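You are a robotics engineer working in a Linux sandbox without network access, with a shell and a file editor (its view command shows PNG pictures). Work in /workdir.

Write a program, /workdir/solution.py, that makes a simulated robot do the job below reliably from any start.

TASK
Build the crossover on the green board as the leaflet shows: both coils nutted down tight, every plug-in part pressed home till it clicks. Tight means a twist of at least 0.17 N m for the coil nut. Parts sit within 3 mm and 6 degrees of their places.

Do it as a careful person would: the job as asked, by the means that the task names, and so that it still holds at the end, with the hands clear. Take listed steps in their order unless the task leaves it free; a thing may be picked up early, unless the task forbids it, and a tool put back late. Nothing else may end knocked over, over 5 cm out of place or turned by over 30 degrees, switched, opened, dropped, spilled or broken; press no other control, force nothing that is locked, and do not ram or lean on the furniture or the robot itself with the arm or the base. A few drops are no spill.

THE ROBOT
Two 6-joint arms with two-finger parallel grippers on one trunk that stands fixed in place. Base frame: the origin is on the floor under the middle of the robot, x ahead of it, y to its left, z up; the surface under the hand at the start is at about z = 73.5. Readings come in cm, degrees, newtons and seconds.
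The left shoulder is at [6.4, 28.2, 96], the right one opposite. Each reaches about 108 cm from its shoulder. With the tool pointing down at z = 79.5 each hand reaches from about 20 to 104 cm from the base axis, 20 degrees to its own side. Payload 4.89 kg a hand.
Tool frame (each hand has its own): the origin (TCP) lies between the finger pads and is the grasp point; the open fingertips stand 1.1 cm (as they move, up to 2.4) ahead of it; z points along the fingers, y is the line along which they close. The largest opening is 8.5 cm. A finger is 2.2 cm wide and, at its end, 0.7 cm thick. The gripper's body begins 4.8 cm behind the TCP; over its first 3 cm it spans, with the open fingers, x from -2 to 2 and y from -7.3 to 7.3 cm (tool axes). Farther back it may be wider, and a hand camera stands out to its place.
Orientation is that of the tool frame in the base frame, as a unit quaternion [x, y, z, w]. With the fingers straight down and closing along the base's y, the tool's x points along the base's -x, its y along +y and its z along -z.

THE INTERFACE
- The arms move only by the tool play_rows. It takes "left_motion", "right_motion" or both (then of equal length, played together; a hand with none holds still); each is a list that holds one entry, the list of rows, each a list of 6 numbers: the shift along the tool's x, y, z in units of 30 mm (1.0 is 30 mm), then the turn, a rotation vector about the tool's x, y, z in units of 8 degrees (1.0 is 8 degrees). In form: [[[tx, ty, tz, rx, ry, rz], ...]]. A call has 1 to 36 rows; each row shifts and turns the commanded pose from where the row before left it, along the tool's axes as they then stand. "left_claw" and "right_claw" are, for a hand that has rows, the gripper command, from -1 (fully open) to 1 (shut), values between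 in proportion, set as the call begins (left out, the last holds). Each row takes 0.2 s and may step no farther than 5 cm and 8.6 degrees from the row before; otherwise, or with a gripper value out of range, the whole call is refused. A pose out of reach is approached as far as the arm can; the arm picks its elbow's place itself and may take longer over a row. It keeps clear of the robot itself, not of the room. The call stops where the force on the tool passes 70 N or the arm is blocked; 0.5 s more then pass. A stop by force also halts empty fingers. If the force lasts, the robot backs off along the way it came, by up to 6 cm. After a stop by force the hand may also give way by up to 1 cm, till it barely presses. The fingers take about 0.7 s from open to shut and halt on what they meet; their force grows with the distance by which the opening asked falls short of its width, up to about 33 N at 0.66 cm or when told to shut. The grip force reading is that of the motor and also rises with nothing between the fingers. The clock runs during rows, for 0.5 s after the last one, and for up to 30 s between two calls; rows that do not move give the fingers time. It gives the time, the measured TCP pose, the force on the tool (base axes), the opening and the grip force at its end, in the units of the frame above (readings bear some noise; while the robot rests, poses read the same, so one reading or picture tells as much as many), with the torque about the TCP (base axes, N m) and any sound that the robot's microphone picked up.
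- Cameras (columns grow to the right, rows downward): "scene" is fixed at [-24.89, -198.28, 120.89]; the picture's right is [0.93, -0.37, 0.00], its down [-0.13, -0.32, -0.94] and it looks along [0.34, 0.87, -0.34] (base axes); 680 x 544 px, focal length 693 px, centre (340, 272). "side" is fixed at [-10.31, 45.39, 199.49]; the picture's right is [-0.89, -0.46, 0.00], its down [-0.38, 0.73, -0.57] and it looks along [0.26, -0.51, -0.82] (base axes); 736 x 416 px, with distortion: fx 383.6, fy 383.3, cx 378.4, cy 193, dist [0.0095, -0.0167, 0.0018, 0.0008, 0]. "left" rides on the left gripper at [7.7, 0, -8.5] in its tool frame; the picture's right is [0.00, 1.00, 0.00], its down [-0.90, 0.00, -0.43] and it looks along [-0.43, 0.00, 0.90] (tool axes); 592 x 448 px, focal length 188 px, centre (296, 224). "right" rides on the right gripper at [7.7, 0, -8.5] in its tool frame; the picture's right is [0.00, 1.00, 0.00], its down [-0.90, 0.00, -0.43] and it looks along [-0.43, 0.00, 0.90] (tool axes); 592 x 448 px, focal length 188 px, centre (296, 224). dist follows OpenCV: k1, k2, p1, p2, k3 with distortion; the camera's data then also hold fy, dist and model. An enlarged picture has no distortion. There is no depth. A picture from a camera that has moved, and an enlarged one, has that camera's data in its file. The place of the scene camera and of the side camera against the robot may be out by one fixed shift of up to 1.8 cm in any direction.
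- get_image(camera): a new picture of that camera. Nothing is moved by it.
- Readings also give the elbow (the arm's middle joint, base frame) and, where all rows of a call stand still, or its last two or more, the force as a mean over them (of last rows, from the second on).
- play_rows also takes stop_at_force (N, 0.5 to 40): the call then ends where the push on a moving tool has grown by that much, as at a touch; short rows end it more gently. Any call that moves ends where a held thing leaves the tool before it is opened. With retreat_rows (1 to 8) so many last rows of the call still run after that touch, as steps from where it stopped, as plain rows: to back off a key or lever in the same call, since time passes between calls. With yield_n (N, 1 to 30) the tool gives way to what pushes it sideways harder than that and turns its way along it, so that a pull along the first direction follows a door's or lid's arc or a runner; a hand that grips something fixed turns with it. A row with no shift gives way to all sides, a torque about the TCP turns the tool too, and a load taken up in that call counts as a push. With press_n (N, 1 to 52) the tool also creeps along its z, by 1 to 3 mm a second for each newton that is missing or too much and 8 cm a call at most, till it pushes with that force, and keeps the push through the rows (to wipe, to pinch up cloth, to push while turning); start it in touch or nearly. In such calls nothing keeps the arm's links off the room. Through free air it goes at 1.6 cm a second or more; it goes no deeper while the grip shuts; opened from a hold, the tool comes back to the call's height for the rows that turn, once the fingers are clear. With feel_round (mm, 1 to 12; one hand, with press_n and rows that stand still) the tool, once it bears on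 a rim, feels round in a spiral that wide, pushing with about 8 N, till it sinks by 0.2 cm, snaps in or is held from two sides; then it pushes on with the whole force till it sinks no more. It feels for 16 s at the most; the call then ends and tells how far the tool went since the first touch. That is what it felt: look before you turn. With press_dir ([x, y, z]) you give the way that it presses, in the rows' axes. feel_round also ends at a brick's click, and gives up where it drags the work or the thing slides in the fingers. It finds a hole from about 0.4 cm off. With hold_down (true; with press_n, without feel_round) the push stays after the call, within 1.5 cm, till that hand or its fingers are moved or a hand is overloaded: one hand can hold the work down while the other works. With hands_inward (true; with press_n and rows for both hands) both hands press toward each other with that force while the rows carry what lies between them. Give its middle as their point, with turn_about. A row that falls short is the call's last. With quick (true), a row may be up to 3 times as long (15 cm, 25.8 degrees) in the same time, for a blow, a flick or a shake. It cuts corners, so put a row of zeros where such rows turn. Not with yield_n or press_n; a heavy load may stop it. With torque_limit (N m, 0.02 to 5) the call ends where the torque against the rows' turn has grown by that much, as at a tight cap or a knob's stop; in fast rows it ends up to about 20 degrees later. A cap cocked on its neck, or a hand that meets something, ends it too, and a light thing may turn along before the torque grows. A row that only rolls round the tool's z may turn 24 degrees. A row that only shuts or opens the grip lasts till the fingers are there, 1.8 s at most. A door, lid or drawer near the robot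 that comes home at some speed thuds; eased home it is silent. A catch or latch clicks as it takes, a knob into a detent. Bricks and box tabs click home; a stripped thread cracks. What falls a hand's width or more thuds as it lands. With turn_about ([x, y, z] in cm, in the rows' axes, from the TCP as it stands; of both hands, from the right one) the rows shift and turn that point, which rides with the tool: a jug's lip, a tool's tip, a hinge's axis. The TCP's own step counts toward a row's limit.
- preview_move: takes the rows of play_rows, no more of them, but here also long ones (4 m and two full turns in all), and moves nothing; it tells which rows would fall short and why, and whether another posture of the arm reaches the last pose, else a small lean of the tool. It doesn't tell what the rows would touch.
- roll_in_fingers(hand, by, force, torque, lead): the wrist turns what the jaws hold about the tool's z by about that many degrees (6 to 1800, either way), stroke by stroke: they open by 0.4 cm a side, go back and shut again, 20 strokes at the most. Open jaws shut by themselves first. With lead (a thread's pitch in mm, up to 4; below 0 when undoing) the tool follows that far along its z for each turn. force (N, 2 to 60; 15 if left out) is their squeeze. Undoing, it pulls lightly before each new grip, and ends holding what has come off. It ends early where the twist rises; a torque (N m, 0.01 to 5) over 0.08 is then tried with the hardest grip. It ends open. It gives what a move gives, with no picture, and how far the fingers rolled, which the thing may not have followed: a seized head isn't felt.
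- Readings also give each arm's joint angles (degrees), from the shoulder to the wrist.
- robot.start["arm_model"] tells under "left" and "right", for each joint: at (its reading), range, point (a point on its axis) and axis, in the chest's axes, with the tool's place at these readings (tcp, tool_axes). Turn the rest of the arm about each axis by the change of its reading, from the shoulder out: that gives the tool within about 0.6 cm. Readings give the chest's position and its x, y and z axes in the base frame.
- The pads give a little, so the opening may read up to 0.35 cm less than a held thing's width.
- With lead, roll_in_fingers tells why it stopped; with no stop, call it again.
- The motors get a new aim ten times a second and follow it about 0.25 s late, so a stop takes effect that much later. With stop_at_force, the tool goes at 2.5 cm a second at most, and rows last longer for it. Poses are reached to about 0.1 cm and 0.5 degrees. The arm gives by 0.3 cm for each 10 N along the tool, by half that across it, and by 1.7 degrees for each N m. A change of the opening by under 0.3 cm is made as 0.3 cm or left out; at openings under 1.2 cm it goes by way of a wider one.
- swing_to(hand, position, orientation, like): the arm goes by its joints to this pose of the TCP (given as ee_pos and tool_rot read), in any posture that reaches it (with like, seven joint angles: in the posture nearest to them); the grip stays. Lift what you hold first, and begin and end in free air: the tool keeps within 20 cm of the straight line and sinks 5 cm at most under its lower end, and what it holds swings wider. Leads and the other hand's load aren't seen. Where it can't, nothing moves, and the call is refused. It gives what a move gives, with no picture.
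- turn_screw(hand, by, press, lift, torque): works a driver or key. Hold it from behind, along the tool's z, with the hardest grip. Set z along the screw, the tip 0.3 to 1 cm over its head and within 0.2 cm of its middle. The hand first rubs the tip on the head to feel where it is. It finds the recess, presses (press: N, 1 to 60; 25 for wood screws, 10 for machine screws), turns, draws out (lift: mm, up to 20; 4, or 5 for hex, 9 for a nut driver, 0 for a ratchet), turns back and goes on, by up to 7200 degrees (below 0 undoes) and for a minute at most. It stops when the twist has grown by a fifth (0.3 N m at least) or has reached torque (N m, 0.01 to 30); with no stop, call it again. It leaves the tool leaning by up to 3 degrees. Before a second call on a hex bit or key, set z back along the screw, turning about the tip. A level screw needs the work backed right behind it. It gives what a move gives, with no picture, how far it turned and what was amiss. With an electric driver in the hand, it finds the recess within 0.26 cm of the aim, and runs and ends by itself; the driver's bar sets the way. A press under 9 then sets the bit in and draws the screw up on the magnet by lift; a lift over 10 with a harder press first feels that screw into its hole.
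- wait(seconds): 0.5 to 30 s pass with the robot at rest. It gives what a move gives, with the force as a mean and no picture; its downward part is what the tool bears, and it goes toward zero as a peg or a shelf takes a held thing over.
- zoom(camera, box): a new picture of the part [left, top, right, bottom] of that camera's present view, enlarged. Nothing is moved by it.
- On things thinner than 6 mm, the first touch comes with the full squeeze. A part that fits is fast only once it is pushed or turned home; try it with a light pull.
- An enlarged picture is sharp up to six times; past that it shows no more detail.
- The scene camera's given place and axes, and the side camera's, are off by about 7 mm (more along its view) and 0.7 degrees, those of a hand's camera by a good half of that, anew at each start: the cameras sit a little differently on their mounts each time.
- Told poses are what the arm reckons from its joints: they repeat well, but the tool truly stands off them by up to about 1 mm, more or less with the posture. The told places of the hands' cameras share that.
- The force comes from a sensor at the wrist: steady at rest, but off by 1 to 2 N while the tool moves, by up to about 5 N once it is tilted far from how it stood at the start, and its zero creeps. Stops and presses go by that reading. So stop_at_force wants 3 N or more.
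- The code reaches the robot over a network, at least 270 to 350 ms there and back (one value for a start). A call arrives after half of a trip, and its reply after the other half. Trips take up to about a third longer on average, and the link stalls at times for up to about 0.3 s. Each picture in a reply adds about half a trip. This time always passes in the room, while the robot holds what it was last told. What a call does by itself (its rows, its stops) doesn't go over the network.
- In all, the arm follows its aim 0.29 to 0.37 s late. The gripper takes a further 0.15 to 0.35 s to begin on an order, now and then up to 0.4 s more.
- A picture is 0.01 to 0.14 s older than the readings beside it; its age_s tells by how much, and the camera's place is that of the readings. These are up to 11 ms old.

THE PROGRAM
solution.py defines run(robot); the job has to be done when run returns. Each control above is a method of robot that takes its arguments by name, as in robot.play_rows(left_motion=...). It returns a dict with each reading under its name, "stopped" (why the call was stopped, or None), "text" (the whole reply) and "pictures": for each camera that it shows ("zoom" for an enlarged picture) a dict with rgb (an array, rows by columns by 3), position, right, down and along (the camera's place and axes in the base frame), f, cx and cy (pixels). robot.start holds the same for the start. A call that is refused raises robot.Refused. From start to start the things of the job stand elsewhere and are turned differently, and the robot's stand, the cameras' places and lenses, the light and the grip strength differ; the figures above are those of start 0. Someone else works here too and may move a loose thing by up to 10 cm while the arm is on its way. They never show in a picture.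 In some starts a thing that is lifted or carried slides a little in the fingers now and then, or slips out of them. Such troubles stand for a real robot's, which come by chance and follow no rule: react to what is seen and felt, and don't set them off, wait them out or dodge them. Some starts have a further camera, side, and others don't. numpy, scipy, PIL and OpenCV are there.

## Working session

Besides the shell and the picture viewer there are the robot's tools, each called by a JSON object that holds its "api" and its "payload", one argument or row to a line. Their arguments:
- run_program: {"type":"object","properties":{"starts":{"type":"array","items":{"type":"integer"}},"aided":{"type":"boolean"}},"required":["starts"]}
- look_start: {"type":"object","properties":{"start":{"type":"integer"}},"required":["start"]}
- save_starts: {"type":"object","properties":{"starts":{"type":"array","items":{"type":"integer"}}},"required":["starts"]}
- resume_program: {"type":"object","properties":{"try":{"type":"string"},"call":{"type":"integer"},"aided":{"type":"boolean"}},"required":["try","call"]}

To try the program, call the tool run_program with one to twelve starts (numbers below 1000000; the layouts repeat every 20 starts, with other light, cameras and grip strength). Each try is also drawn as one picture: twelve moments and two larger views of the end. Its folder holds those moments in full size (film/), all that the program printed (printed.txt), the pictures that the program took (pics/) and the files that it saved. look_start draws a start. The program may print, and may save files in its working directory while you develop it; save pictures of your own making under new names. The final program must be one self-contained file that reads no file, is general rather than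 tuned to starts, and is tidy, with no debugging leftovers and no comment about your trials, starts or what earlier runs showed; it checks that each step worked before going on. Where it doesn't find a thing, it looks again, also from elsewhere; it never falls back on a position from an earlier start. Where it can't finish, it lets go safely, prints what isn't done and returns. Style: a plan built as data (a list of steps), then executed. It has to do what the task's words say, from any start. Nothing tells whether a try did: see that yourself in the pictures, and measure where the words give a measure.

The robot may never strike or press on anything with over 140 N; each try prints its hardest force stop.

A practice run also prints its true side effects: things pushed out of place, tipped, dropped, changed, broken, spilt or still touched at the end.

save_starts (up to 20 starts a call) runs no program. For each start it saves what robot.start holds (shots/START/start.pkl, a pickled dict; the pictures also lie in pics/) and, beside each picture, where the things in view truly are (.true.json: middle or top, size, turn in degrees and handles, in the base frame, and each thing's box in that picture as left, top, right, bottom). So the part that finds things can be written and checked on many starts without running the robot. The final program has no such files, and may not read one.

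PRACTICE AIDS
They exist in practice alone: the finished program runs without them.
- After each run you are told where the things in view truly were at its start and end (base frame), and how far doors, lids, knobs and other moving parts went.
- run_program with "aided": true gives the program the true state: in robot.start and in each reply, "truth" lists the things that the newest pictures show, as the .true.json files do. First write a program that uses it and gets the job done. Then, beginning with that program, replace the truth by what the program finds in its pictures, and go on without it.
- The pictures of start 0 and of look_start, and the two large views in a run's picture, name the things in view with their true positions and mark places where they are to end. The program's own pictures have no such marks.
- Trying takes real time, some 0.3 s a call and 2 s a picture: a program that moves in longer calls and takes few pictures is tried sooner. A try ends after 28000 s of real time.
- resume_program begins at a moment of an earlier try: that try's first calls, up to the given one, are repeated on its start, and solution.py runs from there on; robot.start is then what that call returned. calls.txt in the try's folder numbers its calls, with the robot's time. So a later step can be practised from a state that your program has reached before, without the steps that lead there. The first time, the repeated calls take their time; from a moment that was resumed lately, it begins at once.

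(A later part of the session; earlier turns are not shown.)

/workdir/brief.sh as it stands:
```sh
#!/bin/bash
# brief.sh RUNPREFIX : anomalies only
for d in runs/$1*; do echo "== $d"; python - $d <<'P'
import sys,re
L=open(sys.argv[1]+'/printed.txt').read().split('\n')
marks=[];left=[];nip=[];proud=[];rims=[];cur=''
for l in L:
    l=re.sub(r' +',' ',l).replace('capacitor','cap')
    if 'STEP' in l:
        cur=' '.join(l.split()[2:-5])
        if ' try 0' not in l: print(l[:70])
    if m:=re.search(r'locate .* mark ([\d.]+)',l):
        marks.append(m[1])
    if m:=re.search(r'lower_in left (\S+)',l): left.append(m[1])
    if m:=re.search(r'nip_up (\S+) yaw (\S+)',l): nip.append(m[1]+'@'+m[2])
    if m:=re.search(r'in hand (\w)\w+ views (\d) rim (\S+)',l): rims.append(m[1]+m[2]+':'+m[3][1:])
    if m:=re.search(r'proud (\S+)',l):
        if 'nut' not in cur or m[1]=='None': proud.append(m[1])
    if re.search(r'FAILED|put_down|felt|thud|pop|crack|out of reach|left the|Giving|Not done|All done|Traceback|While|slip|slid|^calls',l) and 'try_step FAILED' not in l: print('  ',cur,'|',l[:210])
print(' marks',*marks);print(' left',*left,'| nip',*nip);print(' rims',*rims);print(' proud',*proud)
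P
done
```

{"api": "run_program", "payload": {
  "starts": [42,44,45,47,49,50],
  "aided": true
}}

```text
start 42: the program ran to its end; ended at 1687 s after 775 calls; force stops 0; side effects: none; picture: runs/019_start42/film.png
truly, at the start (base frame, cm): large copper coil middle [58.7, 40.7, 74.9], turned 57.0 degrees; small copper coil middle [59.4, 28.1, 74.5], turned -35.0 degrees; large capacitor middle [37.7, -14.9, 74.7], turned -69.0 degrees; medium capacitor middle [36.4, -5.4, 74.4], turned 138.0 degrees; small capacitor middle [34.6, -22.5, 74.2], turned 110.0 degrees; power resistor middle [50.2, -15.0, 74.2], turned -8.0 degrees; power resistor middle [39.7, -35.5, 74.1], turned -126.0 degrees; link plug middle [62.2, -3.2, 74.1], turned 170.0 degrees; link plug middle [56.0, -39.1, 74.1], turned 2.0 degrees; coil nut middle [41.3, 21.3, 74.1], turned -1.0 degrees; coil nut middle [59.1, 19.6, 74.1], turned 79.0 degrees; diffuser chart middle [81.1, 23.0, 86.8], turned 90.0 degrees; leaflet middle [77.6, -21.5, 86.8], turned -96.0 degrees
truly, at the end (base frame, cm): large copper coil middle [55.6, 11.4, 76.5], turned 57.0 degrees; small copper coil middle [55.9, -8.0, 76.1], turned -36.0 degrees; large capacitor middle [56.7, 4.2, 76.2], turned -90.0 degrees; medium capacitor middle [56.7, -1.8, 76.0], turned 90.0 degrees; small capacitor middle [48.5, -7.8, 75.8], turned 90.0 degrees; power resistor middle [51.9, 5.4, 75.6], turned 90.0 degrees; power resistor middle [51.9, -1.4, 75.6], turned 90.0 degrees; link plug middle [47.9, 12.0, 75.8], turned 90.0 degrees; link plug middle [47.5, 2.0, 75.8], turned 90.0 degrees; coil nut middle [55.9, -8.0, 77.7], turned -41.0 degrees; coil nut middle [55.7, 11.3, 78.5], turned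 47.0 degrees; bass port middle [45.0, 56.0, 75.7], turned -90.0 degrees; control knob middle [52.5, 53.5, 74.3], turned -90.0 degrees; full range driver middle [53.0, 61.5, 75.1], turned -90.0 degrees; small tweeter middle [45.0, 64.0, 74.7], turned -90.0 degrees; control knob middle [58.5, 53.5, 74.3], turned -90.0 degrees
 cpu=86 real=1770
  #676 search ['link plug']
  #685 locate link plug [62.4  -6.55 74.18] mark 0.93 err [0.06 0.06 0.07] yaw 1 tilt 89/90
  #685 pick right link plug [62.4  -6.55 74.18] w 3.4 open 4.2 yaw/lean -15.0 [ 1. -1.  0.]
  #693 put_down right
   #696 play_rows right {'stop_at_force': 4} [36.26, -8.43, 76.56] F [-0.7, -0.9, 1.2] w 3.33 ['stopped in row 7 (right hand): the force on the tool changed by as muc']
  #698 search ['link plug']
  #707 locate link plug [36.56 -7.95 74.22] mark 0.87 err [-0.05  0.05  0.13] yaw -1 tilt 91/90
  #707 pick right link plug [36.56 -7.95 74.22] w 2.4 open 3.6 yaw/lean 89.0 [-1. -0.  0.]
  #715 hand_over
  #720 in hand right views 2 rim 0.84 at [-1.34 -0.01  2.1 ] before err [-0.02 -0.07  0.15] yaw 0 tilt 45/45 | fit err [-0.01  0.07  0.1 ] yaw 0 tilt 45/45
  #729 in hand left views 1 rim 0.83 at [ 0.13 -0.01  2.68] before err [-0.01 -0.06  0.29] yaw -0 tilt 0/0 | fit err [-0.02  0.05 -0.04] yaw 0 tilt 1/0
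  #731 in hand left views 2 rim 0.80 at [ 0.11 -0.01  2.69] before err [ 0.01 -0.07  0.38] yaw -0 tilt 0/0 | fit err [-0.    0.    0.04] yaw 0 tilt 2/0
   #735 play_rows left {'stop_at_force': 4.5} [47.9, 11.8, 79.29] F [-0.5, -0.3, -0.1] w 1.28 ['stopped in row 10 (left hand): the force on the tool changed by as muc']
  #735 lower_in left 0.30
   #736 play_rows left {'press_n': 24} [47.94, 11.83, 78.93] F [-6.6, 3.7, 23.6] w 1.28 ['heard: snap']
  #739 proud 0.07 err [0.   0.03 0.01] yaw -0 tilt 0/0
#739 STEP link plug J2 try 0 t=1608.2 cpu=93 real=1906
  #739 pick right link plug [ 55.99 -39.56  74.22] w 2.4 open 3.6 yaw/lean -88.0 [-0. -0.  0.]
  #750 hand_over
  #755 in hand right views 2 rim 0.84 at [-1.35 -0.03  2.11] before err [-0.02 -0.02  0.08] yaw -0 tilt 45/45 | fit err [0.02 0.11 0.08] yaw 0 tilt 45/45
  #764 in hand left views 1 rim 0.83 at [ 0.09 -0.    2.74] before err [-0.01 -0.02  0.37] yaw -0 tilt 0/1 | fit err [-0.02  0.05 -0.03] yaw 0 tilt 1/1
  #766 in hand left views 2 rim 0.90 at [ 0.12 -0.02  2.71] before err [-0.01 -0.    0.38] yaw -0 tilt 0/1 | fit err [-0.03  0.09  0.01] yaw 0 tilt 1/1
   #769 play_rows left {'stop_at_force': 4.5} [47.53, 1.92, 79.17] F [0.2, 1.0, 0.7] w 1.28 ['stopped in row 11 (left hand): the force on the tool changed by as muc']
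  #769 lower_in left 0.14
   #770 play_rows left {'press_n': 24} [47.54, 1.94, 79.04] F [-6.9, 8.2, 25.2] w 1.28 ['heard: snap']
  #773 proud 0.05 err [0.   0.03 0.01] yaw -0 tilt 0/0
All done.
calls 775 pics 186 real 1994 12:45:59 13:19:13

start 44: the program ran to its end; ended at 1304 s after 504 calls; force stops 0; side effects: none; picture: runs/019_start44/film.png
truly, at the start (base frame, cm): large copper coil middle [73.2, 27.0, 74.9], turned 157.0 degrees; small copper coil middle [81.8, 31.5, 74.5], turned -74.0 degrees; large capacitor middle [51.2, -9.0, 74.7], turned -159.0 degrees; medium capacitor middle [62.8, -34.3, 74.4], turned -38.0 degrees; small capacitor middle [71.0, -11.5, 75.1], turned 48.0 degrees; power resistor middle [51.0, -17.6, 74.1], turned -28.0 degrees; power resistor middle [58.0, -7.5, 74.1], turned -69.0 degrees; link plug middle [77.8, 2.3, 74.1], turned 96.0 degrees; link plug middle [52.9, -1.7, 74.1], turned -3.0 degrees; coil nut middle [58.3, 25.8, 74.1], turned -148.0 degrees; coil nut middle [71.8, 37.4, 74.1], turned 2.0 degrees; control knob middle [67.5, 58.5, 74.3], turned -90.0 degrees; control knob middle [73.5, 58.5, 74.3], turned -90.0 degrees; bass port middle [60.0, 61.0, 75.7], turned -90.0 degrees; diffuser chart middle [96.1, 28.0, 86.8], turned 90.0 degrees; full range driver middle [68.0, 66.5, 75.1], turned -90.0 degrees
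truly, at the end (base frame, cm): large copper coil middle [70.7, 16.3, 76.5], turned 157.0 degrees; small copper coil middle [70.9, -3.0, 76.1], turned -74.0 degrees; large capacitor middle [71.7, 9.2, 76.2], turned 90.0 degrees; medium capacitor middle [71.7, 3.2, 76.0], turned 90.0 degrees; small capacitor middle [63.5, -2.8, 75.8], turned 90.0 degrees; power resistor middle [66.9, 3.6, 75.6], turned 90.0 degrees; power resistor middle [66.9, 10.4, 75.6], turned 90.0 degrees; link plug middle [62.9, 17.0, 75.8], turned 90.0 degrees; link plug middle [62.5, 7.0, 75.8], turned 90.0 degrees; coil nut middle [70.9, -3.0, 77.7], turned 165.0 degrees; coil nut middle [70.7, 16.3, 78.5], turned -31.0 degrees; bass port middle [60.0, 61.0, 75.7], turned -90.0 degrees; small tweeter middle [60.0, 69.0, 74.7], turned -90.0 degrees; control knob middle [67.5, 58.5, 74.3], turned -90.0 degrees; brass thumb nut middle [52.7, 73.8, 74.1], turned -90.0 degrees; full range driver middle [68.0, 66.5, 75.1], turned -90.0 degrees
2.4 cpu=58 real=1279
  #405 pick right large capacitor [51.03 -8.57 74.66] w 4.6 open 5.8 yaw/lean -69.0 [ 0.  0. -0.]
  #415 hand_over
  #420 in hand right views 2 rim 0.91 at [ 1.28 -0.    1.17] before err [ 0.06 -0.05 -0.08] yaw -0 tilt 45/46 | fit err [ 0.06 -0.05 -0.05] yaw -0 tilt 45/46
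  #429 in hand left views 1 rim 0.84 at [0.09 0.02 2.59] before err [ 0.03 -0.06 -0.02] yaw -0 tilt 0/0 | fit err [ 0.05 -0.01 -0.07] yaw -0 tilt 1/0
   #431 play_rows left {'stop_at_force': 4.5} [71.71, 9.07, 79.36] F [0.0, 0.0, 1.6] w 2.39 ['stopped in row 12 (left hand): the force on the tool changed by as muc']
  #431 lower_in left 0.17
   #432 play_rows left {'press_n': 24} [71.72, 9.07, 79.21] F [-7.4, 3.3, 22.9] w 2.39 ['heard: snap']
  #436 proud -0.04 err [ 0.02 -0.02 -0.04] yaw 0 tilt 0/0
#436 STEP link plug J1 try 0 t=1157.3 cpu=58 real=1349
  #436 pick right link plug [78.35  2.32 74.13] w 2.4 open 3.6 yaw/lean 7.0 [ 1.  1. -0.]
  #446 hand_over
  #451 in hand right views 2 rim 0.83 at [-1.27  0.02  2.36] before err [ 0.08 -0.02  0.  ] yaw 1 tilt 45/44 | fit err [ 0.06 -0.01 -0.01] yaw 1 tilt 44/44
  #461 in hand left views 1 rim 0.75 at [-0.03  0.02  2.53] before err [ 0.   -0.04 -0.06] yaw 0 tilt 0/1 | fit err [ 0.02 -0.05 -0.11] yaw 0 tilt 2/1
   #464 play_rows left {'stop_at_force': 4.5} [62.94, 17.01, 78.89] F [-0.6, 0.2, 1.1] w 1.27 ['stopped in row 12 (left hand): the force on the tool changed by as muc']
  #464 lower_in left 0.15
   #465 play_rows left {'press_n': 24} [62.9, 17.01, 78.76] F [-6.8, 2.5, 24.0] w 1.27 ['heard: snap']
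  #468 proud -0.01 err [ 0.02 -0.03 -0.04] yaw 0 tilt 0/0
#468 STEP link plug J2 try 0 t=1225.0 cpu=58 real=1422
  #468 pick right link plug [52.9  -2.27 74.1 ] w 2.4 open 3.6 yaw/lean 86.0 [-2. -1.  0.]
  #478 hand_over
  #483 in hand right views 2 rim 0.96 at [1.25 0.   2.09] before err [ 0.09  0.03 -0.03] yaw 1 tilt 45/47 | fit err [ 0.09 -0.04 -0.07] yaw 1 tilt 46/47
  #492 in hand left views 1 rim 0.81 at [0.09 0.   2.41] before err [-0.03 -0.12 -0.09] yaw -0 tilt 0/0 | fit err [-0.03 -0.07 -0.05] yaw -0 tilt 0/0
   #497 play_rows left {'stop_at_force': 4.5} [62.54, 6.93, 78.82] F [-0.7, 0.5, 1.1] w 1.27 ['stopped in row 12 (left hand): the force on the tool changed by as muc']
  #497 lower_in left 0.11
   #498 play_rows left {'press_n': 24} [62.52, 6.89, 78.71] F [-6.8, 3.4, 22.7] w 1.27 ['heard: snap']
  #502 proud 0.01 err [ 0.02 -0.03 -0.04] yaw 0 tilt 0/0
All done.
calls 504 pics 121 real 1513 12:47:01 13:12:14

start 45: the program ran to its end; ended at 1240 s after 452 calls; force stops 0; side effects: none; picture: runs/019_start45/film.png
truly, at the start (base frame, cm): large copper coil middle [52.3, 4.7, 74.9], turned 38.0 degrees; small copper coil middle [58.6, 22.8, 74.5], turned -51.0 degrees; large capacitor middle [75.3, -44.3, 74.7], turned 162.0 degrees; medium capacitor middle [61.1, -42.3, 74.4], turned -158.0 degrees; small capacitor middle [49.0, -28.6, 74.2], turned -39.0 degrees; power resistor middle [53.8, -8.5, 74.1], turned -101.0 degrees; power resistor middle [53.1, -37.5, 74.1], turned 88.0 degrees; link plug middle [71.0, -20.0, 74.1], turned -123.0 degrees; link plug middle [76.5, -22.5, 74.1], turned -36.0 degrees; coil nut middle [79.6, 3.4, 74.1], turned 120.0 degrees; coil nut middle [65.3, 23.3, 74.1], turned -4.0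 degrees; leaflet middle [92.3, -26.7, 86.8], turned -88.0 degrees
truly, at the end (base frame, cm): large copper coil middle [70.6, 6.3, 76.5], turned 38.0 degrees; small copper coil middle [70.9, -13.0, 76.1], turned -51.0 degrees; large capacitor middle [71.7, -0.8, 76.2], turned 90.0 degrees; medium capacitor middle [71.7, -6.8, 76.0], turned 90.0 degrees; small capacitor middle [63.5, -12.8, 75.8], turned 90.0 degrees; power resistor middle [66.9, 0.4, 75.6], turned 90.0 degrees; power resistor middle [66.9, -6.4, 75.6], turned 90.0 degrees; link plug middle [62.9, 7.0, 75.8], turned 91.0 degrees; link plug middle [62.5, -3.0, 75.8], turned 90.0 degrees; coil nut middle [70.9, -13.0, 77.7], turned 80.0 degrees; coil nut middle [70.7, 6.3, 78.5], turned -35.0 degrees; bass port middle [60.0, 51.0, 75.7], turned -90.0 degrees; brass thumb nut middle [52.7, 63.8, 74.1], turned -90.0 degrees; small tweeter middle [60.0, 59.0, 74.7], turned -90.0 degrees; small tweeter middle [60.0, 66.0, 74.7], turned -90.0 degrees; control knob middle [67.5, 48.5, 74.3], turned -90.0 degrees
u=59 real=1244
  #356 pick right large capacitor [ 75.45 -43.85  74.64] w 4.6 open 5.8 yaw/lean 72.0 [ 0. -0.  0.]
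  #366 hand_over
  #371 in hand right views 2 rim 0.82 at [-1.33  0.01  1.24] before err [-0.04  0.02 -0.03] yaw -0 tilt 45/45 | fit err [-0.05  0.02 -0.02] yaw 0 tilt 45/45
  #380 in hand left views 1 rim 0.84 at [0.   0.01 2.65] before err [ 0.02 -0.01  0.04] yaw 0 tilt 0/0 | fit err [ 0.03 -0.03 -0.11] yaw 0 tilt 0/0
   #383 play_rows left {'stop_at_force': 4.5} [71.73, -0.74, 79.33] F [-0.3, -0.2, 1.6] w 2.39 ['stopped in row 12 (left hand): the force on the tool changed by as muc']
  #383 lower_in left 0.23
   #384 play_rows left {'press_n': 24} [71.7, -0.8, 79.21] F [-5.6, 2.0, 22.7] w 2.39 ['heard: snap']
  #388 proud 0.0 err [-0.01  0.07 -0.09] yaw 0 tilt 0/0
#388 STEP link plug J1 try 0 t=1097.5 cpu=59 real=1321
  #388 pick right link plug [ 70.61 -19.77  74.1 ] w 2.4 open 3.6 yaw/lean -33.0 [-0. -1.  0.]
  #398 hand_over
  #403 in hand right views 2 rim 0.94 at [1.22 0.05 2.09] before err [ 0.01 -0.04 -0.02] yaw -0 tilt 45/44 | fit err [ 0.06 -0.02 -0.1 ] yaw 0 tilt 44/44
  #412 in hand left views 1 rim 0.79 at [-0.01  0.    2.6 ] before err [-0.01  0.01 -0.02] yaw 0 tilt 0/0 | fit err [-0.01  0.05 -0.09] yaw 0 tilt 2/0
   #414 play_rows left {'stop_at_force': 4.5} [62.88, 7.04, 78.92] F [-0.6, -0.9, 1.1] w 1.28 ['stopped in row 13 (left hand): the force on the tool changed by as muc']
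  #414 lower_in left 0.19
   #415 play_rows left {'press_n': 24} [62.89, 7.04, 78.8] F [-5.9, 2.4, 23.1] w 1.28 ['heard: snap']
  #419 proud 0.03 err [-0.04  0.04 -0.09] yaw -1 tilt 0/0
#419 STEP link plug J2 try 0 t=1164.8 cpu=60 real=1397
  #419 pick right link plug [ 76.2  -22.97  74.09] w 2.4 open 3.6 yaw/lean 54.0 [-0. -2.  0.]
  #429 hand_over
  #434 in hand right views 2 rim 0.94 at [1.33 0.03 2.05] before err [-0.06 -0.07 -0.1 ] yaw 1 tilt 45/45 | fit err [-0.03 -0.   -0.16] yaw 0 tilt 45/45
  #443 in hand left views 1 rim 0.82 at [-0.    0.    2.44] before err [0.01 0.05 0.  ] yaw 0 tilt 0/0 | fit err [ 0.02  0.05 -0.05] yaw 0 tilt 1/0
   #445 play_rows left {'stop_at_force': 4.5} [62.54, -2.99, 78.78] F [-0.6, -0.7, 1.7] w 1.28 ['stopped in row 12 (left hand): the force on the tool changed by as muc']
  #445 lower_in left 0.18
   #446 play_rows left {'press_n': 24} [62.51, -2.98, 78.65] F [-6.8, 3.5, 23.9] w 1.28 ['heard: snap']
  #450 proud -0.01 err [-0.    0.04 -0.09] yaw 0 tilt 0/0
All done.
calls 452 pics 113 real 1477 12:45:59 13:10:36

start 47: the program ran to its end; ended at 1248 s after 477 calls; force stops 0; side effects: none; picture: runs/019_start47/film.png
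truly, at the start (base frame, cm): large copper coil middle [65.8, 34.3, 74.9], turned -130.0 degrees; small copper coil middle [52.7, 13.8, 74.5], turned -128.0 degrees; large capacitor middle [53.8, -4.3, 74.7], turned -150.0 degrees; medium capacitor middle [78.2, -30.1, 74.4], turned 79.0 degrees; small capacitor middle [50.8, 3.8, 74.2], turned 46.0 degrees; power resistor middle [51.7, -19.4, 74.1], turned 153.0 degrees; power resistor middle [54.0, -26.5, 74.1], turned -6.0 degrees; link plug middle [60.1, -6.4, 74.1], turned 132.0 degrees; link plug middle [69.1, -3.9, 74.5], turned 98.0 degrees; coil nut middle [77.2, 41.2, 74.1], turned 1.0 degrees; coil nut middle [81.6, 15.0, 74.1], turned -34.0 degrees; control knob middle [67.5, 63.5, 74.3], turned -90.0 degrees; bass port middle [60.0, 66.0, 75.7], turned -90.0 degrees; diffuser chart middle [96.1, 33.0, 86.8], turned 90.0 degrees
truly, at the end (base frame, cm): large copper coil middle [70.7, 21.3, 76.5], turned -131.0 degrees; small copper coil middle [70.9, 2.0, 76.1], turned -132.0 degrees; large capacitor middle [71.7, 14.2, 76.2], turned 90.0 degrees; medium capacitor middle [71.7, 8.2, 76.0], turned 90.0 degrees; small capacitor middle [63.5, 2.2, 75.8], turned 90.0 degrees; power resistor middle [66.9, 8.6, 75.6], turned 90.0 degrees; power resistor middle [66.9, 15.4, 75.6], turned 90.0 degrees; link plug middle [62.5, 12.0, 75.8], turned 90.0 degrees; link plug middle [62.9, 22.0, 75.8], turned 90.0 degrees; coil nut middle [70.7, 21.3, 78.5], turned -26.0 degrees; coil nut middle [70.9, 2.0, 77.7], turned -64.0 degrees; bass port middle [60.0, 66.0, 75.7], turned -90.0 degrees; control knob middle [67.5, 63.5, 74.3], turned -90.0 degrees; small tweeter middle [60.0, 74.0, 74.7], turned -90.0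 degrees; brass thumb nut middle [52.7, 78.8, 74.1], turned -90.0 degrees; full range driver middle [68.0, 71.5, 75.1], turned -90.0 degrees
tilt 45/46 | fit err [-0.05 -0.15 -0.07] yaw -0 tilt 49/46
  #384 in hand left views 1 rim 0.76 at [0.   0.   2.25] before err [-0.08 -0.06 -0.05] yaw 0 tilt 0/2 | fit err [-0.07 -0.05  0.08] yaw 0 tilt 1/2
   #386 play_rows left {'stop_at_force': 4.5} [71.62, 14.23, 79.81] F [-0.9, -0.2, -0.4] w 2.41 ['stopped in row 8 (left hand): the force on the tool changed by as much']
  #386 lower_in left 0.67
   #387 play_rows left {'press_n': 24} [71.68, 14.2, 78.97] F [-7.6, -0.3, 23.8] w 2.41 ['heard: snap']
  #391 proud 0.0 err [-0.06  0.04  0.05] yaw 0 tilt 0/0
#391 STEP link plug J1 try 0 t=1075.3 cpu=55 real=1316
  #391 pick right link plug [69.47 -3.87 74.47] w 2.4 open 2.9 yaw/lean 7.0 [ 1. 11. -0.]
  #401 hand_over
  #406 in hand right views 2 rim 0.87 at [-1.69  0.01  2.29] before err [-0.05 -0.11  0.03] yaw 1 tilt 45/45 | fit err [-0.06  0.1   0.02] yaw 1 tilt 44/45
  #415 in hand left views 1 rim 0.86 at [-0.01  0.    2.29] before err [-0.01 -0.02  0.13] yaw 0 tilt 0/1 | fit err [-0.01 -0.04  0.02] yaw -0 tilt 1/1
   #418 play_rows left {'stop_at_force': 4.5} [62.87, 22.01, 78.71] F [-1.6, 0.2, 1.1] w 1.28 ['stopped in row 11 (left hand): the force on the tool changed by as muc']
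  #418 lower_in left 0.17
   #419 play_rows left {'press_n': 24} [62.86, 22.0, 78.6] F [-7.7, 2.3, 23.7] w 1.33 ['heard: snap']
  #422 proud 0.03 err [-0.08  0.02  0.05] yaw 0 tilt 0/0
#422 STEP link plug J2 try 0 t=1140.1 cpu=56 real=1395
  #422 pick right link plug [60.33 -6.13 74.24] w 2.4 open 3.2 yaw/lean 41.0 [ 3.  1. -0.]
  #432 put_down right
  #437 search ['link plug']
  #446 locate link plug [51.4  -5.99 74.26] mark 0.86 err [-0.1  -0.09  0.16] yaw -0 tilt 90/90
  #446 pick right link plug [51.4  -5.99 74.26] w 2.4 open 3.6 yaw/lean -0.0 [ 1.  0. -0.]
  #454 hand_over
  #459 in hand right views 2 rim 0.85 at [-1.45 -0.04  2.15] before err [-0.05 -0.06  0.07] yaw 0 tilt 45/45 | fit err [-0.01  0.18  0.08] yaw 0 tilt 44/45
  #468 in hand left views 1 rim 0.84 at [0.03 0.03 2.34] before err [-0.02 -0.03  0.15] yaw 0 tilt 0/1 | fit err [0.   0.   0.04] yaw 0 tilt 0/1
   #470 play_rows left {'stop_at_force': 4.5} [62.5, 12.0, 78.82] F [-1.0, 0.4, 0.5] w 1.28 ['stopped in row 10 (left hand): the force on the tool changed by as muc']
  #470 lower_in left 0.23
   #471 play_rows left {'press_n': 24} [62.45, 11.99, 78.73] F [-6.8, 2.3, 22.9] w 1.28 ['heard: snap']
  #475 proud 0.04 err [-0.06  0.02  0.05] yaw 0 tilt 0/0
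All done.
calls 477 pics 116 real 1519 12:45:59 13:11:19

start 49: the program ran to its end; ended at 1155 s after 443 calls; force stops 0; side effects: none; picture: runs/019_start49/film.png
truly, at the start (base frame, cm): large copper coil middle [60.4, 38.9, 74.9], turned -169.0 degrees; small copper coil middle [53.0, 29.4, 74.5], turned 70.0 degrees; large capacitor middle [57.5, -34.1, 74.7], turned -148.0 degrees; medium capacitor middle [43.4, -9.3, 74.4], turned -159.0 degrees; small capacitor middle [57.6, -10.0, 74.6], turned -43.0 degrees; power resistor middle [42.1, -0.7, 74.1], turned -149.0 degrees; power resistor middle [42.2, -33.8, 74.1], turned -47.0 degrees; link plug middle [43.7, -24.8, 74.1], turned -77.0 degrees; link plug middle [69.9, -10.6, 74.1], turned -90.0 degrees; coil nut middle [70.9, 17.8, 74.1], turned -123.0 degrees; coil nut middle [40.7, 21.4, 74.1], turned -58.0 degrees; diffuser chart middle [86.1, 28.0, 86.8], turned 90.0 degrees; leaflet middle [85.0, -15.7, 86.8], turned -89.0 degrees
truly, at the end (base frame, cm): large copper coil middle [60.7, 16.3, 76.5], turned -169.0 degrees; small copper coil middle [60.9, -3.0, 76.1], turned 71.0 degrees; large capacitor middle [61.7, 9.2, 76.2], turned 90.0 degrees; medium capacitor middle [61.7, 3.2, 76.0], turned 90.0 degrees; small capacitor middle [53.5, -2.8, 75.8], turned 90.0 degrees; power resistor middle [56.9, 10.4, 75.6], turned 90.0 degrees; power resistor middle [56.9, 3.6, 75.6], turned 90.0 degrees; link plug middle [52.5, 7.0, 75.8], turned 90.0 degrees; link plug middle [52.9, 17.0, 75.8], turned 90.0 degrees; coil nut middle [60.7, 16.3, 78.5], turned -138.0 degrees; coil nut middle [60.9, -3.0, 77.7], turned -92.0 degrees; bass port middle [50.0, 61.0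, 75.7], turned -90.0 degrees; control knob middle [57.5, 58.5, 74.3], turned -90.0 degrees; small tweeter middle [50.0, 69.0, 74.7], turned -90.0 degrees; full range driver middle [58.0, 66.5, 75.1], turned -90.0 degrees; control knob middle [63.5, 58.5, 74.3], turned -90.0 degrees
ght views 2 rim 0.90 at [1.35 0.03 1.21] before err [-0.01 -0.05 -0.01] yaw 0 tilt 45/45 | fit err [0.01 0.02 0.03] yaw 0 tilt 46/45
  #373 in hand left views 1 rim 0.83 at [-0.06 -0.01  2.49] before err [ 0.09 -0.03  0.05] yaw -0 tilt 0/0 | fit err [ 0.08 -0.09  0.01] yaw -0 tilt 0/0
   #376 play_rows left {'stop_at_force': 4.5} [61.7, 9.2, 79.33] F [-1.6, 0.0, 0.3] w 2.4 ['stopped in row 10 (left hand): the force on the tool changed by as muc']
  #376 lower_in left 0.19
   #377 play_rows left {'press_n': 24} [61.76, 9.22, 79.18] F [-6.3, 4.7, 23.8] w 2.4 ['heard: snap']
  #381 proud 0.03 err [ 0.05 -0.05 -0.01] yaw -0 tilt 0/0
#381 STEP link plug J1 try 0 t=1024.2 cpu=56 real=1212
  #381 pick right link plug [ 69.32 -10.66  74.18] w 2.4 open 3.6 yaw/lean 0.0 [ 1.  0. -0.]
  #391 hand_over
  #396 in hand right views 2 rim 0.96 at [1.28 0.03 1.89] before err [-0.02 -0.04  0.04] yaw -1 tilt 45/45 | fit err [ 0.01 -0.06  0.04] yaw -1 tilt 45/45
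  #405 in hand left views 1 rim 0.79 at [-0.14 -0.01  2.45] before err [0.07 0.03 0.06] yaw -0 tilt 0/1 | fit err [ 0.06 -0.05 -0.01] yaw 0 tilt 2/1
   #407 play_rows left {'stop_at_force': 4.5} [52.95, 17.02, 79.57] F [-1.1, 0.8, 0.6] w 1.28 ['stopped in row 6 (left hand): the force on the tool changed by as much']
  #407 lower_in left 0.90
   #408 play_rows left {'press_n': 24, 'feel_round': 4} [52.99, 17.2, 78.68] F [-2.3, -2.1, -0.5] w 1.28 ['the left tool went since the first touch: [0.04, 0.14, -0.11]', 'heard: snap', 'stopped in row 8 (left hand): it sank and bears again, or is held from']
  #411 proud 0.05 err [ 0.06 -0.04 -0.01] yaw -0 tilt 0/0
#411 STEP link plug J2 try 0 t=1089.8 cpu=56 real=1287
  #411 pick right link plug [ 43.16 -24.98  74.22] w 2.4 open 3.6 yaw/lean 13.0 [ 1.  0. -0.]
  #421 hand_over
  #426 in hand right views 2 rim 0.94 at [1.28 0.01 2.02] before err [ 0.    0.   -0.02] yaw -0 tilt 45/45 | fit err [ 0.02  0.   -0.05] yaw -0 tilt 45/45
  #435 in hand left views 1 rim 0.84 at [0.05 0.01 2.39] before err [ 0.05  0.   -0.03] yaw 0 tilt 0/0 | fit err [ 0.07 -0.03  0.  ] yaw 0 tilt 1/0
   #437 play_rows left {'stop_at_force': 4.5} [52.57, 6.91, 78.98] F [-2.0, 0.5, 0.6] w 1.28 ['stopped in row 10 (left hand): the force on the tool changed by as muc']
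  #437 lower_in left 0.26
   #438 play_rows left {'press_n': 24} [52.55, 6.93, 78.72] F [-6.3, 5.8, 23.5] w 1.28 ['heard: snap']
  #441 proud 0.08 err [ 0.05 -0.04 -0.01] yaw -0 tilt 0/0
All done.
calls 443 pics 110 real 1355 12:47:01 13:09:36

start 50: the program ran to its end; ended at 1457 s after 594 calls; force stops 0; side effects: none; picture: runs/019_start50/film.png
truly, at the start (base frame, cm): large copper coil middle [62.8, 24.1, 74.9], turned -52.0 degrees; small copper coil middle [77.2, 32.1, 74.5], turned -165.0 degrees; large capacitor middle [52.2, -14.5, 74.7], turned -9.0 degrees; medium capacitor middle [54.3, -26.8, 74.4], turned -25.0 degrees; small capacitor middle [68.8, -39.9, 74.2], turned -59.0 degrees; power resistor middle [76.5, -11.1, 74.5], turned 73.0 degrees; power resistor middle [61.5, -15.4, 74.1], turned -3.0 degrees; link plug middle [52.5, -7.5, 74.1], turned 154.0 degrees; link plug middle [77.3, -24.1, 74.1], turned -76.0 degrees; coil nut middle [51.3, 2.1, 74.1], turned -85.0 degrees; coil nut middle [71.2, 41.9, 74.1], turned -165.0 degrees; leaflet middle [92.2, -21.8, 86.8], turned -87.0 degrees
truly, at the end (base frame, cm): large copper coil middle [70.7, 11.3, 76.5], turned -51.0 degrees; small copper coil middle [70.8, -8.0, 76.1], turned -165.0 degrees; large capacitor middle [71.7, 4.2, 76.2], turned 90.0 degrees; medium capacitor middle [71.7, -1.8, 76.0], turned 90.0 degrees; small capacitor middle [63.5, -7.8, 75.8], turned 90.0 degrees; power resistor middle [66.9, -1.4, 75.6], turned 90.0 degrees; power resistor middle [66.9, 5.4, 75.6], turned 89.0 degrees; link plug middle [62.9, 12.0, 75.8], turned 90.0 degrees; link plug middle [62.5, 2.0, 75.8], turned 90.0 degrees; coil nut middle [70.9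, -8.0, 77.7], turned -116.0 degrees; coil nut middle [70.7, 11.3, 78.5], turned 172.0 degrees; bass port middle [60.0, 56.0, 75.7], turned -90.0 degrees; small tweeter middle [60.0, 64.0, 74.7], turned -90.0 degrees; brass thumb nut middle [52.7, 68.8, 74.1], turned -90.0 degrees; control knob middle [67.5, 53.5, 74.3], turned -90.0 degrees; full range driver middle [68.0, 61.5, 75.1], turned -90.0 degrees
1 try 0 t=1251.8 cpu=64 real=1574
  #500 pick right large capacitor [ 52.2  -14.98  74.67] w 4.6 open 5.8 yaw/lean 81.0 [ 1. -0.  0.]
  #510 hand_over
  #515 in hand right views 2 rim 0.85 at [1.22 0.   1.52] before err [ 0.04 -0.15  0.06] yaw -0 tilt 45/48 | fit err [ 0.04 -0.12 -0.06] yaw -0 tilt 48/48
  #524 in hand left views 1 rim 0.82 at [-0.06  0.    2.35] before err [ 0.03  0.07 -0.06] yaw -0 tilt 0/0 | fit err [0.03 0.   0.07] yaw -0 tilt 0/0
   #526 play_rows left {'stop_at_force': 4.5} [71.77, 4.19, 79.96] F [0.1, 0.5, 0.5] w 2.41 ['stopped in row 8 (left hand): the force on the tool changed by as much']
  #526 lower_in left 0.70
   #527 play_rows left {'press_n': 24, 'feel_round': 4} [71.75, 4.24, 79.1] F [0.1, 0.6, 1.2] w 2.41 ['the left tool went since the first touch: [-0.03, 0.03, -0.83]', 'heard: snap', 'stopped in row 8 (left hand): it sank and bears again, or is held from']
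  #530 proud -0.01 err [0.04 0.01 0.08] yaw -0 tilt 0/0
#530 STEP link plug J1 try 0 t=1319.1 cpu=64 real=1661
  #530 pick right link plug [52.78 -7.05 74.14] w 2.4 open 3.6 yaw/lean 63.0 [-1. -1.  0.]
  #540 hand_over
  #545 in hand right views 2 rim 0.73 at [-1.16 -0.03  2.11] before err [ 0.05 -0.04 -0.03] yaw -1 tilt 45/45 | fit err [ 0.08 -0.11 -0.05] yaw -1 tilt 45/45
  #554 in hand left views 1 rim 0.87 at [ 0.03 -0.03  2.48] before err [ 0.   -0.02 -0.03] yaw -0 tilt 0/0 | fit err [-0.03 -0.04  0.08] yaw -1 tilt 1/0
   #556 play_rows left {'stop_at_force': 4.5} [62.97, 11.99, 78.97] F [0.7, 0.2, 0.5] w 1.29 ['stopped in row 12 (left hand): the force on the tool changed by as muc']
  #556 lower_in left -0.00
   #557 play_rows left {'press_n': 24} [62.94, 11.93, 78.83] F [-5.5, 2.5, 23.4] w 1.33 ['heard: snap']
  #561 proud 0.02 err [0.05 0.03 0.08] yaw -0 tilt 0/0
#561 STEP link plug J2 try 0 t=1384.7 cpu=64 real=1733
  #561 pick right link plug [ 76.82 -24.22  74.11] w 2.4 open 3.6 yaw/lean 14.0 [-2. -1.  0.]
  #571 hand_over
  #576 in hand right views 2 rim 0.83 at [1.29 0.04 2.04] before err [-0.06 -0.02 -0.04] yaw 2 tilt 45/45 | fit err [-0.02 -0.03  0.01] yaw 2 tilt 43/45
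  #585 in hand left views 1 rim 0.94 at [-0.05 -0.05  2.44] before err [ 0.08  0.04 -0.03] yaw -0 tilt 0/1 | fit err [0.03 0.03 0.08] yaw -0 tilt 1/1
  #587 lower_in left 0.00
   #588 play_rows left {'press_n': 24} [62.54, 2.04, 78.81] F [-5.5, 4.0, 24.5] w 1.29 ['heard: snap']
  #592 proud 0.02 err [0.04 0.03 0.08] yaw -0 tilt 0/0
All done.
calls 594 pics 139 real 1814 12:45:59 13:16:13
```

```bash
cd /workdir; ./brief.sh 019 | grep -v "^ *[a-z ]* [A-Z][0-9] | The \|calls\|All done"
```

```text
== runs/019_start42
   coil nut L2 |  #215 play_rows left {} [46.16, 11.43, 86.45] F [-0.3, 0.5, -0.3] w 0.0 ['heard: thud', 'stopped in row 4 (left hand): the held thing left the tool; the comman']
   coil nut L2 |  #215 lower_in FAILED: the left arm was stopped: stopped in row 4 (left hand): the held thing left the tool; the commanded pose is now the measured one
#217 STEP coil nut L2 try 1 t=534.9 cpu=54 real=676
   large cap C1 |  #405 play_rows right {} [40.0, -12.08, 86.52] F [0.0, -0.7, -0.7] w 1.76 ['heard: thud', 'stopped in row 8 (right hand): the held thing left the tool; the comma']
   large cap C1 |  #405 hand_over FAILED: the right arm was stopped: stopped in row 8 (right hand): the held thing left the tool; the commanded pose is now the measured one
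#407 STEP large cap C1 try 1 t=1037.5 cpu=57 real=1278
   link plug J1 |  #455 put_down right
   link plug J1 |  #475 play_rows right {'right_claw': 0.2823529411764706} [62.27, -3.75, 76.54] F [-0.2, -0.4, 0.2] w 3.07 ['stopped in row 1 (right hand): the held thing left the tool; the comma']
   link plug J1 |  #477 put_down right
   link plug J1 |  #497 play_rows right {'right_claw': 0.2823529411764706} [62.22, -4.21, 76.69] F [1.1, -0.9, 2.2] w 2.48 ['stopped in row 1 (right hand): the held thing left the tool; the comma']
   link plug J1 |  #497 pick FAILED: the right fingers stand at 2.5 cm, not at 3.4 cm
#498 STEP link plug J1 try 1 t=1198.3 cpu=65 real=1455
   link plug J1 |  #515 put_down right
   link plug J1 |  #537 put_down right
   link plug J1 |  #557 play_rows right {'right_claw': 0.2823529411764706} [62.21, -4.99, 76.7] F [-0.3, 0.0, 0.2] w 3.04 ['stopped in row 1 (right hand): the held thing left the tool; the comma']
   link plug J1 |  #559 put_down right
   link plug J1 |  #579 play_rows right {'right_claw': 0.2823529411764706} [62.21, -5.47, 76.66] F [-0.4, -1.0, 0.4] w 3.04 ['stopped in row 1 (right hand): the held thing left the tool; the comma']
   link plug J1 |  #581 put_down right
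#587 STEP link plug J1 try 2 t=1343.9 cpu=74 real=1612
   link plug J1 |  #604 put_down right
   link plug J1 |  #626 put_down right
   link plug J1 |  #648 put_down right
   link plug J1 |  #670 put_down right
#676 STEP link plug J1 try 3 t=1493.2 cpu=86 real=1770
   link plug J1 |  #693 put_down right
 marks 0.87 0.89 0.89 0.43 0.90 0.96 0.96 0.92 0.92 0.93 0.93 0.92 0.91 0.94 0.90 0.94 0.93 0.94 0.95 0.95 0.95 0.88 0.93 0.92 0.93 0.87
 left 0.02 0.01 0.54 0.52 -0.03 0.13 0.25 0.20 0.08 0.30 0.14 | nip 0.25@-56 0.23@-56
 rims l1:.86 l1:.88 l1:.92 l1:.96 r2:.85 l1:.87 r2:.88 l1:.84 r2:.87 l1:.84 r2:.82 l1:.83 r2:.95 l1:.87 r2:.84 l1:.83 l2:.80 r2:.84 l1:.83 l2:.90
 proud -0.05 -0.02 0.06 0.11 0.06 0.04 -0.01 0.07 0.05
== runs/019_start44
   resistor R2 |  #299 felt 0.02
   small cap C3 |  #309 put_down right
   small cap C3 |  #331 put_down right
 marks 0.89 0.91 0.90 0.92 0.87 0.87 0.90 0.95 0.89 0.91 0.95 0.95 0.93
 left -0.04 0.03 0.58 0.62 0.15 0.13 0.14 0.44 0.17 0.15 0.11 | nip 0.28@-19 0.34@-39
 rims l1:.82 l1:.84 l1:.92 l1:.78 l2:.72 r2:.94 l1:.79 r2:.92 l1:.81 r2:.95 l1:.84 r2:.95 l1:.79 r2:.91 l1:.84 r2:.83 l1:.75 r2:.96 l1:.81
 proud 0.07 0.01 0.22 1.02 -0.01 -0.0 -0.04 -0.01 0.01
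== runs/019_start45
 marks 0.71 0.82 0.85 0.78 0.85 0.45 0.87 0.87 0.83 0.89 0.89 0.83
 left 0.06 -0.05 0.63 0.66 0.19 0.25 0.90 0.88 0.23 0.19 0.18 | nip 0.31@-15 0.30@-35
 rims l1:.82 l1:.86 l1:.92 l1:.87 r2:.94 l1:.81 r2:.88 l1:.79 r2:.95 l1:.81 r2:.93 l1:.80 r2:.82 l1:.84 r2:.94 l1:.79 r2:.94 l1:.82
 proud 0.01 -0.06 0.21 0.07 0.02 -0.0 0.0 0.03 -0.01
== runs/019_start47
   resistor R1 |  #267 felt -0.06
   link plug J2 |  #432 put_down right
 marks 0.79 0.85 0.74 0.86 0.86 0.90 0.79 0.85 0.86 0.91 0.95 0.86
 left -0.07 0.07 0.59 0.59 1.00 0.20 0.25 0.21 0.67 0.17 0.23 | nip 0.27@-7 0.27@-43
 rims l1:.87 l1:.86 l1:.96 l1:.93 r2:.81 l1:.79 l2:.83 r2:.89 l1:.81 r2:.86 l1:.82 r2:.87 l1:.84 r2:.78 l1:.76 r2:.87 l1:.86 r2:.85 l1:.84
 proud 0.04 0.0 0.94 0.09 0.04 0.02 0.0 0.03 0.04
== runs/019_start49
 marks 0.88 0.86 0.89 0.81 0.85 0.88 0.89 0.93 0.95 0.94 0.95
 left -0.01 -0.01 0.59 0.52 0.82 0.93 0.14 0.85 0.19 0.90 0.26 | nip 0.29@-27 0.26@-27
 rims l1:.88 l1:.84 l1:.91 l1:.87 r2:.91 l1:.83 r2:.91 l1:.82 r2:.93 l1:.87 r2:.94 l1:.79 r2:.90 l1:.83 r2:.96 l1:.79 r2:.94 l1:.84
 proud 0.02 0.03 0.1 0.06 0.03 0.01 0.03 0.05 0.08
== runs/019_start50
#156 STEP small coil L2 try 1 t=303.3 cpu=58 real=411
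#170 STEP small coil L2 try 2 t=326.2 cpu=58 real=439
   small coil L2 |  #170 put_down left
#203 STEP small coil L2 try 3 t=382.2 cpu=59 real=506
#217 STEP small coil L2 try 4 t=405.1 cpu=59 real=533
#231 STEP small coil L2 try 5 t=428.0 cpu=59 real=565
   small coil L2 |  #231 put_down left
   coil nut L1 |  #273 play_rows left {} [70.97, 20.71, 86.57] F [0.1, -0.1, -0.3] w 0.0 ['heard: thud', 'stopped in row 6 (left hand): the held thing left the tool; the comman']
   coil nut L1 |  #273 lower_in FAILED: the left arm was stopped: stopped in row 6 (left hand): the held thing left the tool; the commanded pose is now the measured one
#275 STEP coil nut L1 try 1 t=505.4 cpu=60 real=664
 marks 0.80 0.86 0.73 0.38 0.86 0.85 0.88 0.91 0.94 0.82 0.90 0.91 0.94 0.92 0.87
 left -0.07 3.15 3.27 3.15 3.27 3.29 0.01 0.58 0.52 0.70 -0.01 0.06 0.03 0.70 -0.00 0.00 | nip 0.33@-36 0.32@-51
 rims l1:.89 l1:.43 l2:.48 l2:.47 l1:.48 l2:.48 l2:.47 l2:.45 l1:.86 l1:.93 l1:.95 r2:.90 l1:.85 r2:.86 l1:.83 r2:.89 l1:.86 r2:.82 l1:.84 r2:.85 l1:.82 r2:.73 l1:.87 r2:.83 l1:.94
 proud -0.01 -0.03 0.1 0.15 0.06 0.01 -0.01 0.02 0.02
```

```bash
cd /workdir && ls && wc -l src/*.py
```

```text
ba0.py
ba1.py
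brief.sh
core.py
d1.py
data.py
dev.py
e1.py
e2.py
e3.py
e4.py
e_rest.py
e_torque.py
fits.pkl
g1.py
g2.py
g3.py
good1.py
hand.py
mk.sh
mkres.py
mont.py
only_plugs.py
pics
pics.py
runs
shots
show.sh
solution.py
spy.py
src
start0
sub.py
t1.py
t2.py
t3.py
t4.py
t5.py
t6.py
t7.py
t8.py
v
x.py
x0.pkl
  330 src/a_base.py
  129 src/b_board.py
  117 src/c_fit.py
  110 src/d_find.py
  134 src/e_grasp.py
  148 src/f_bench.py
  166 src/g_hands.py
  248 src/h_steps.py
 1382 total
```

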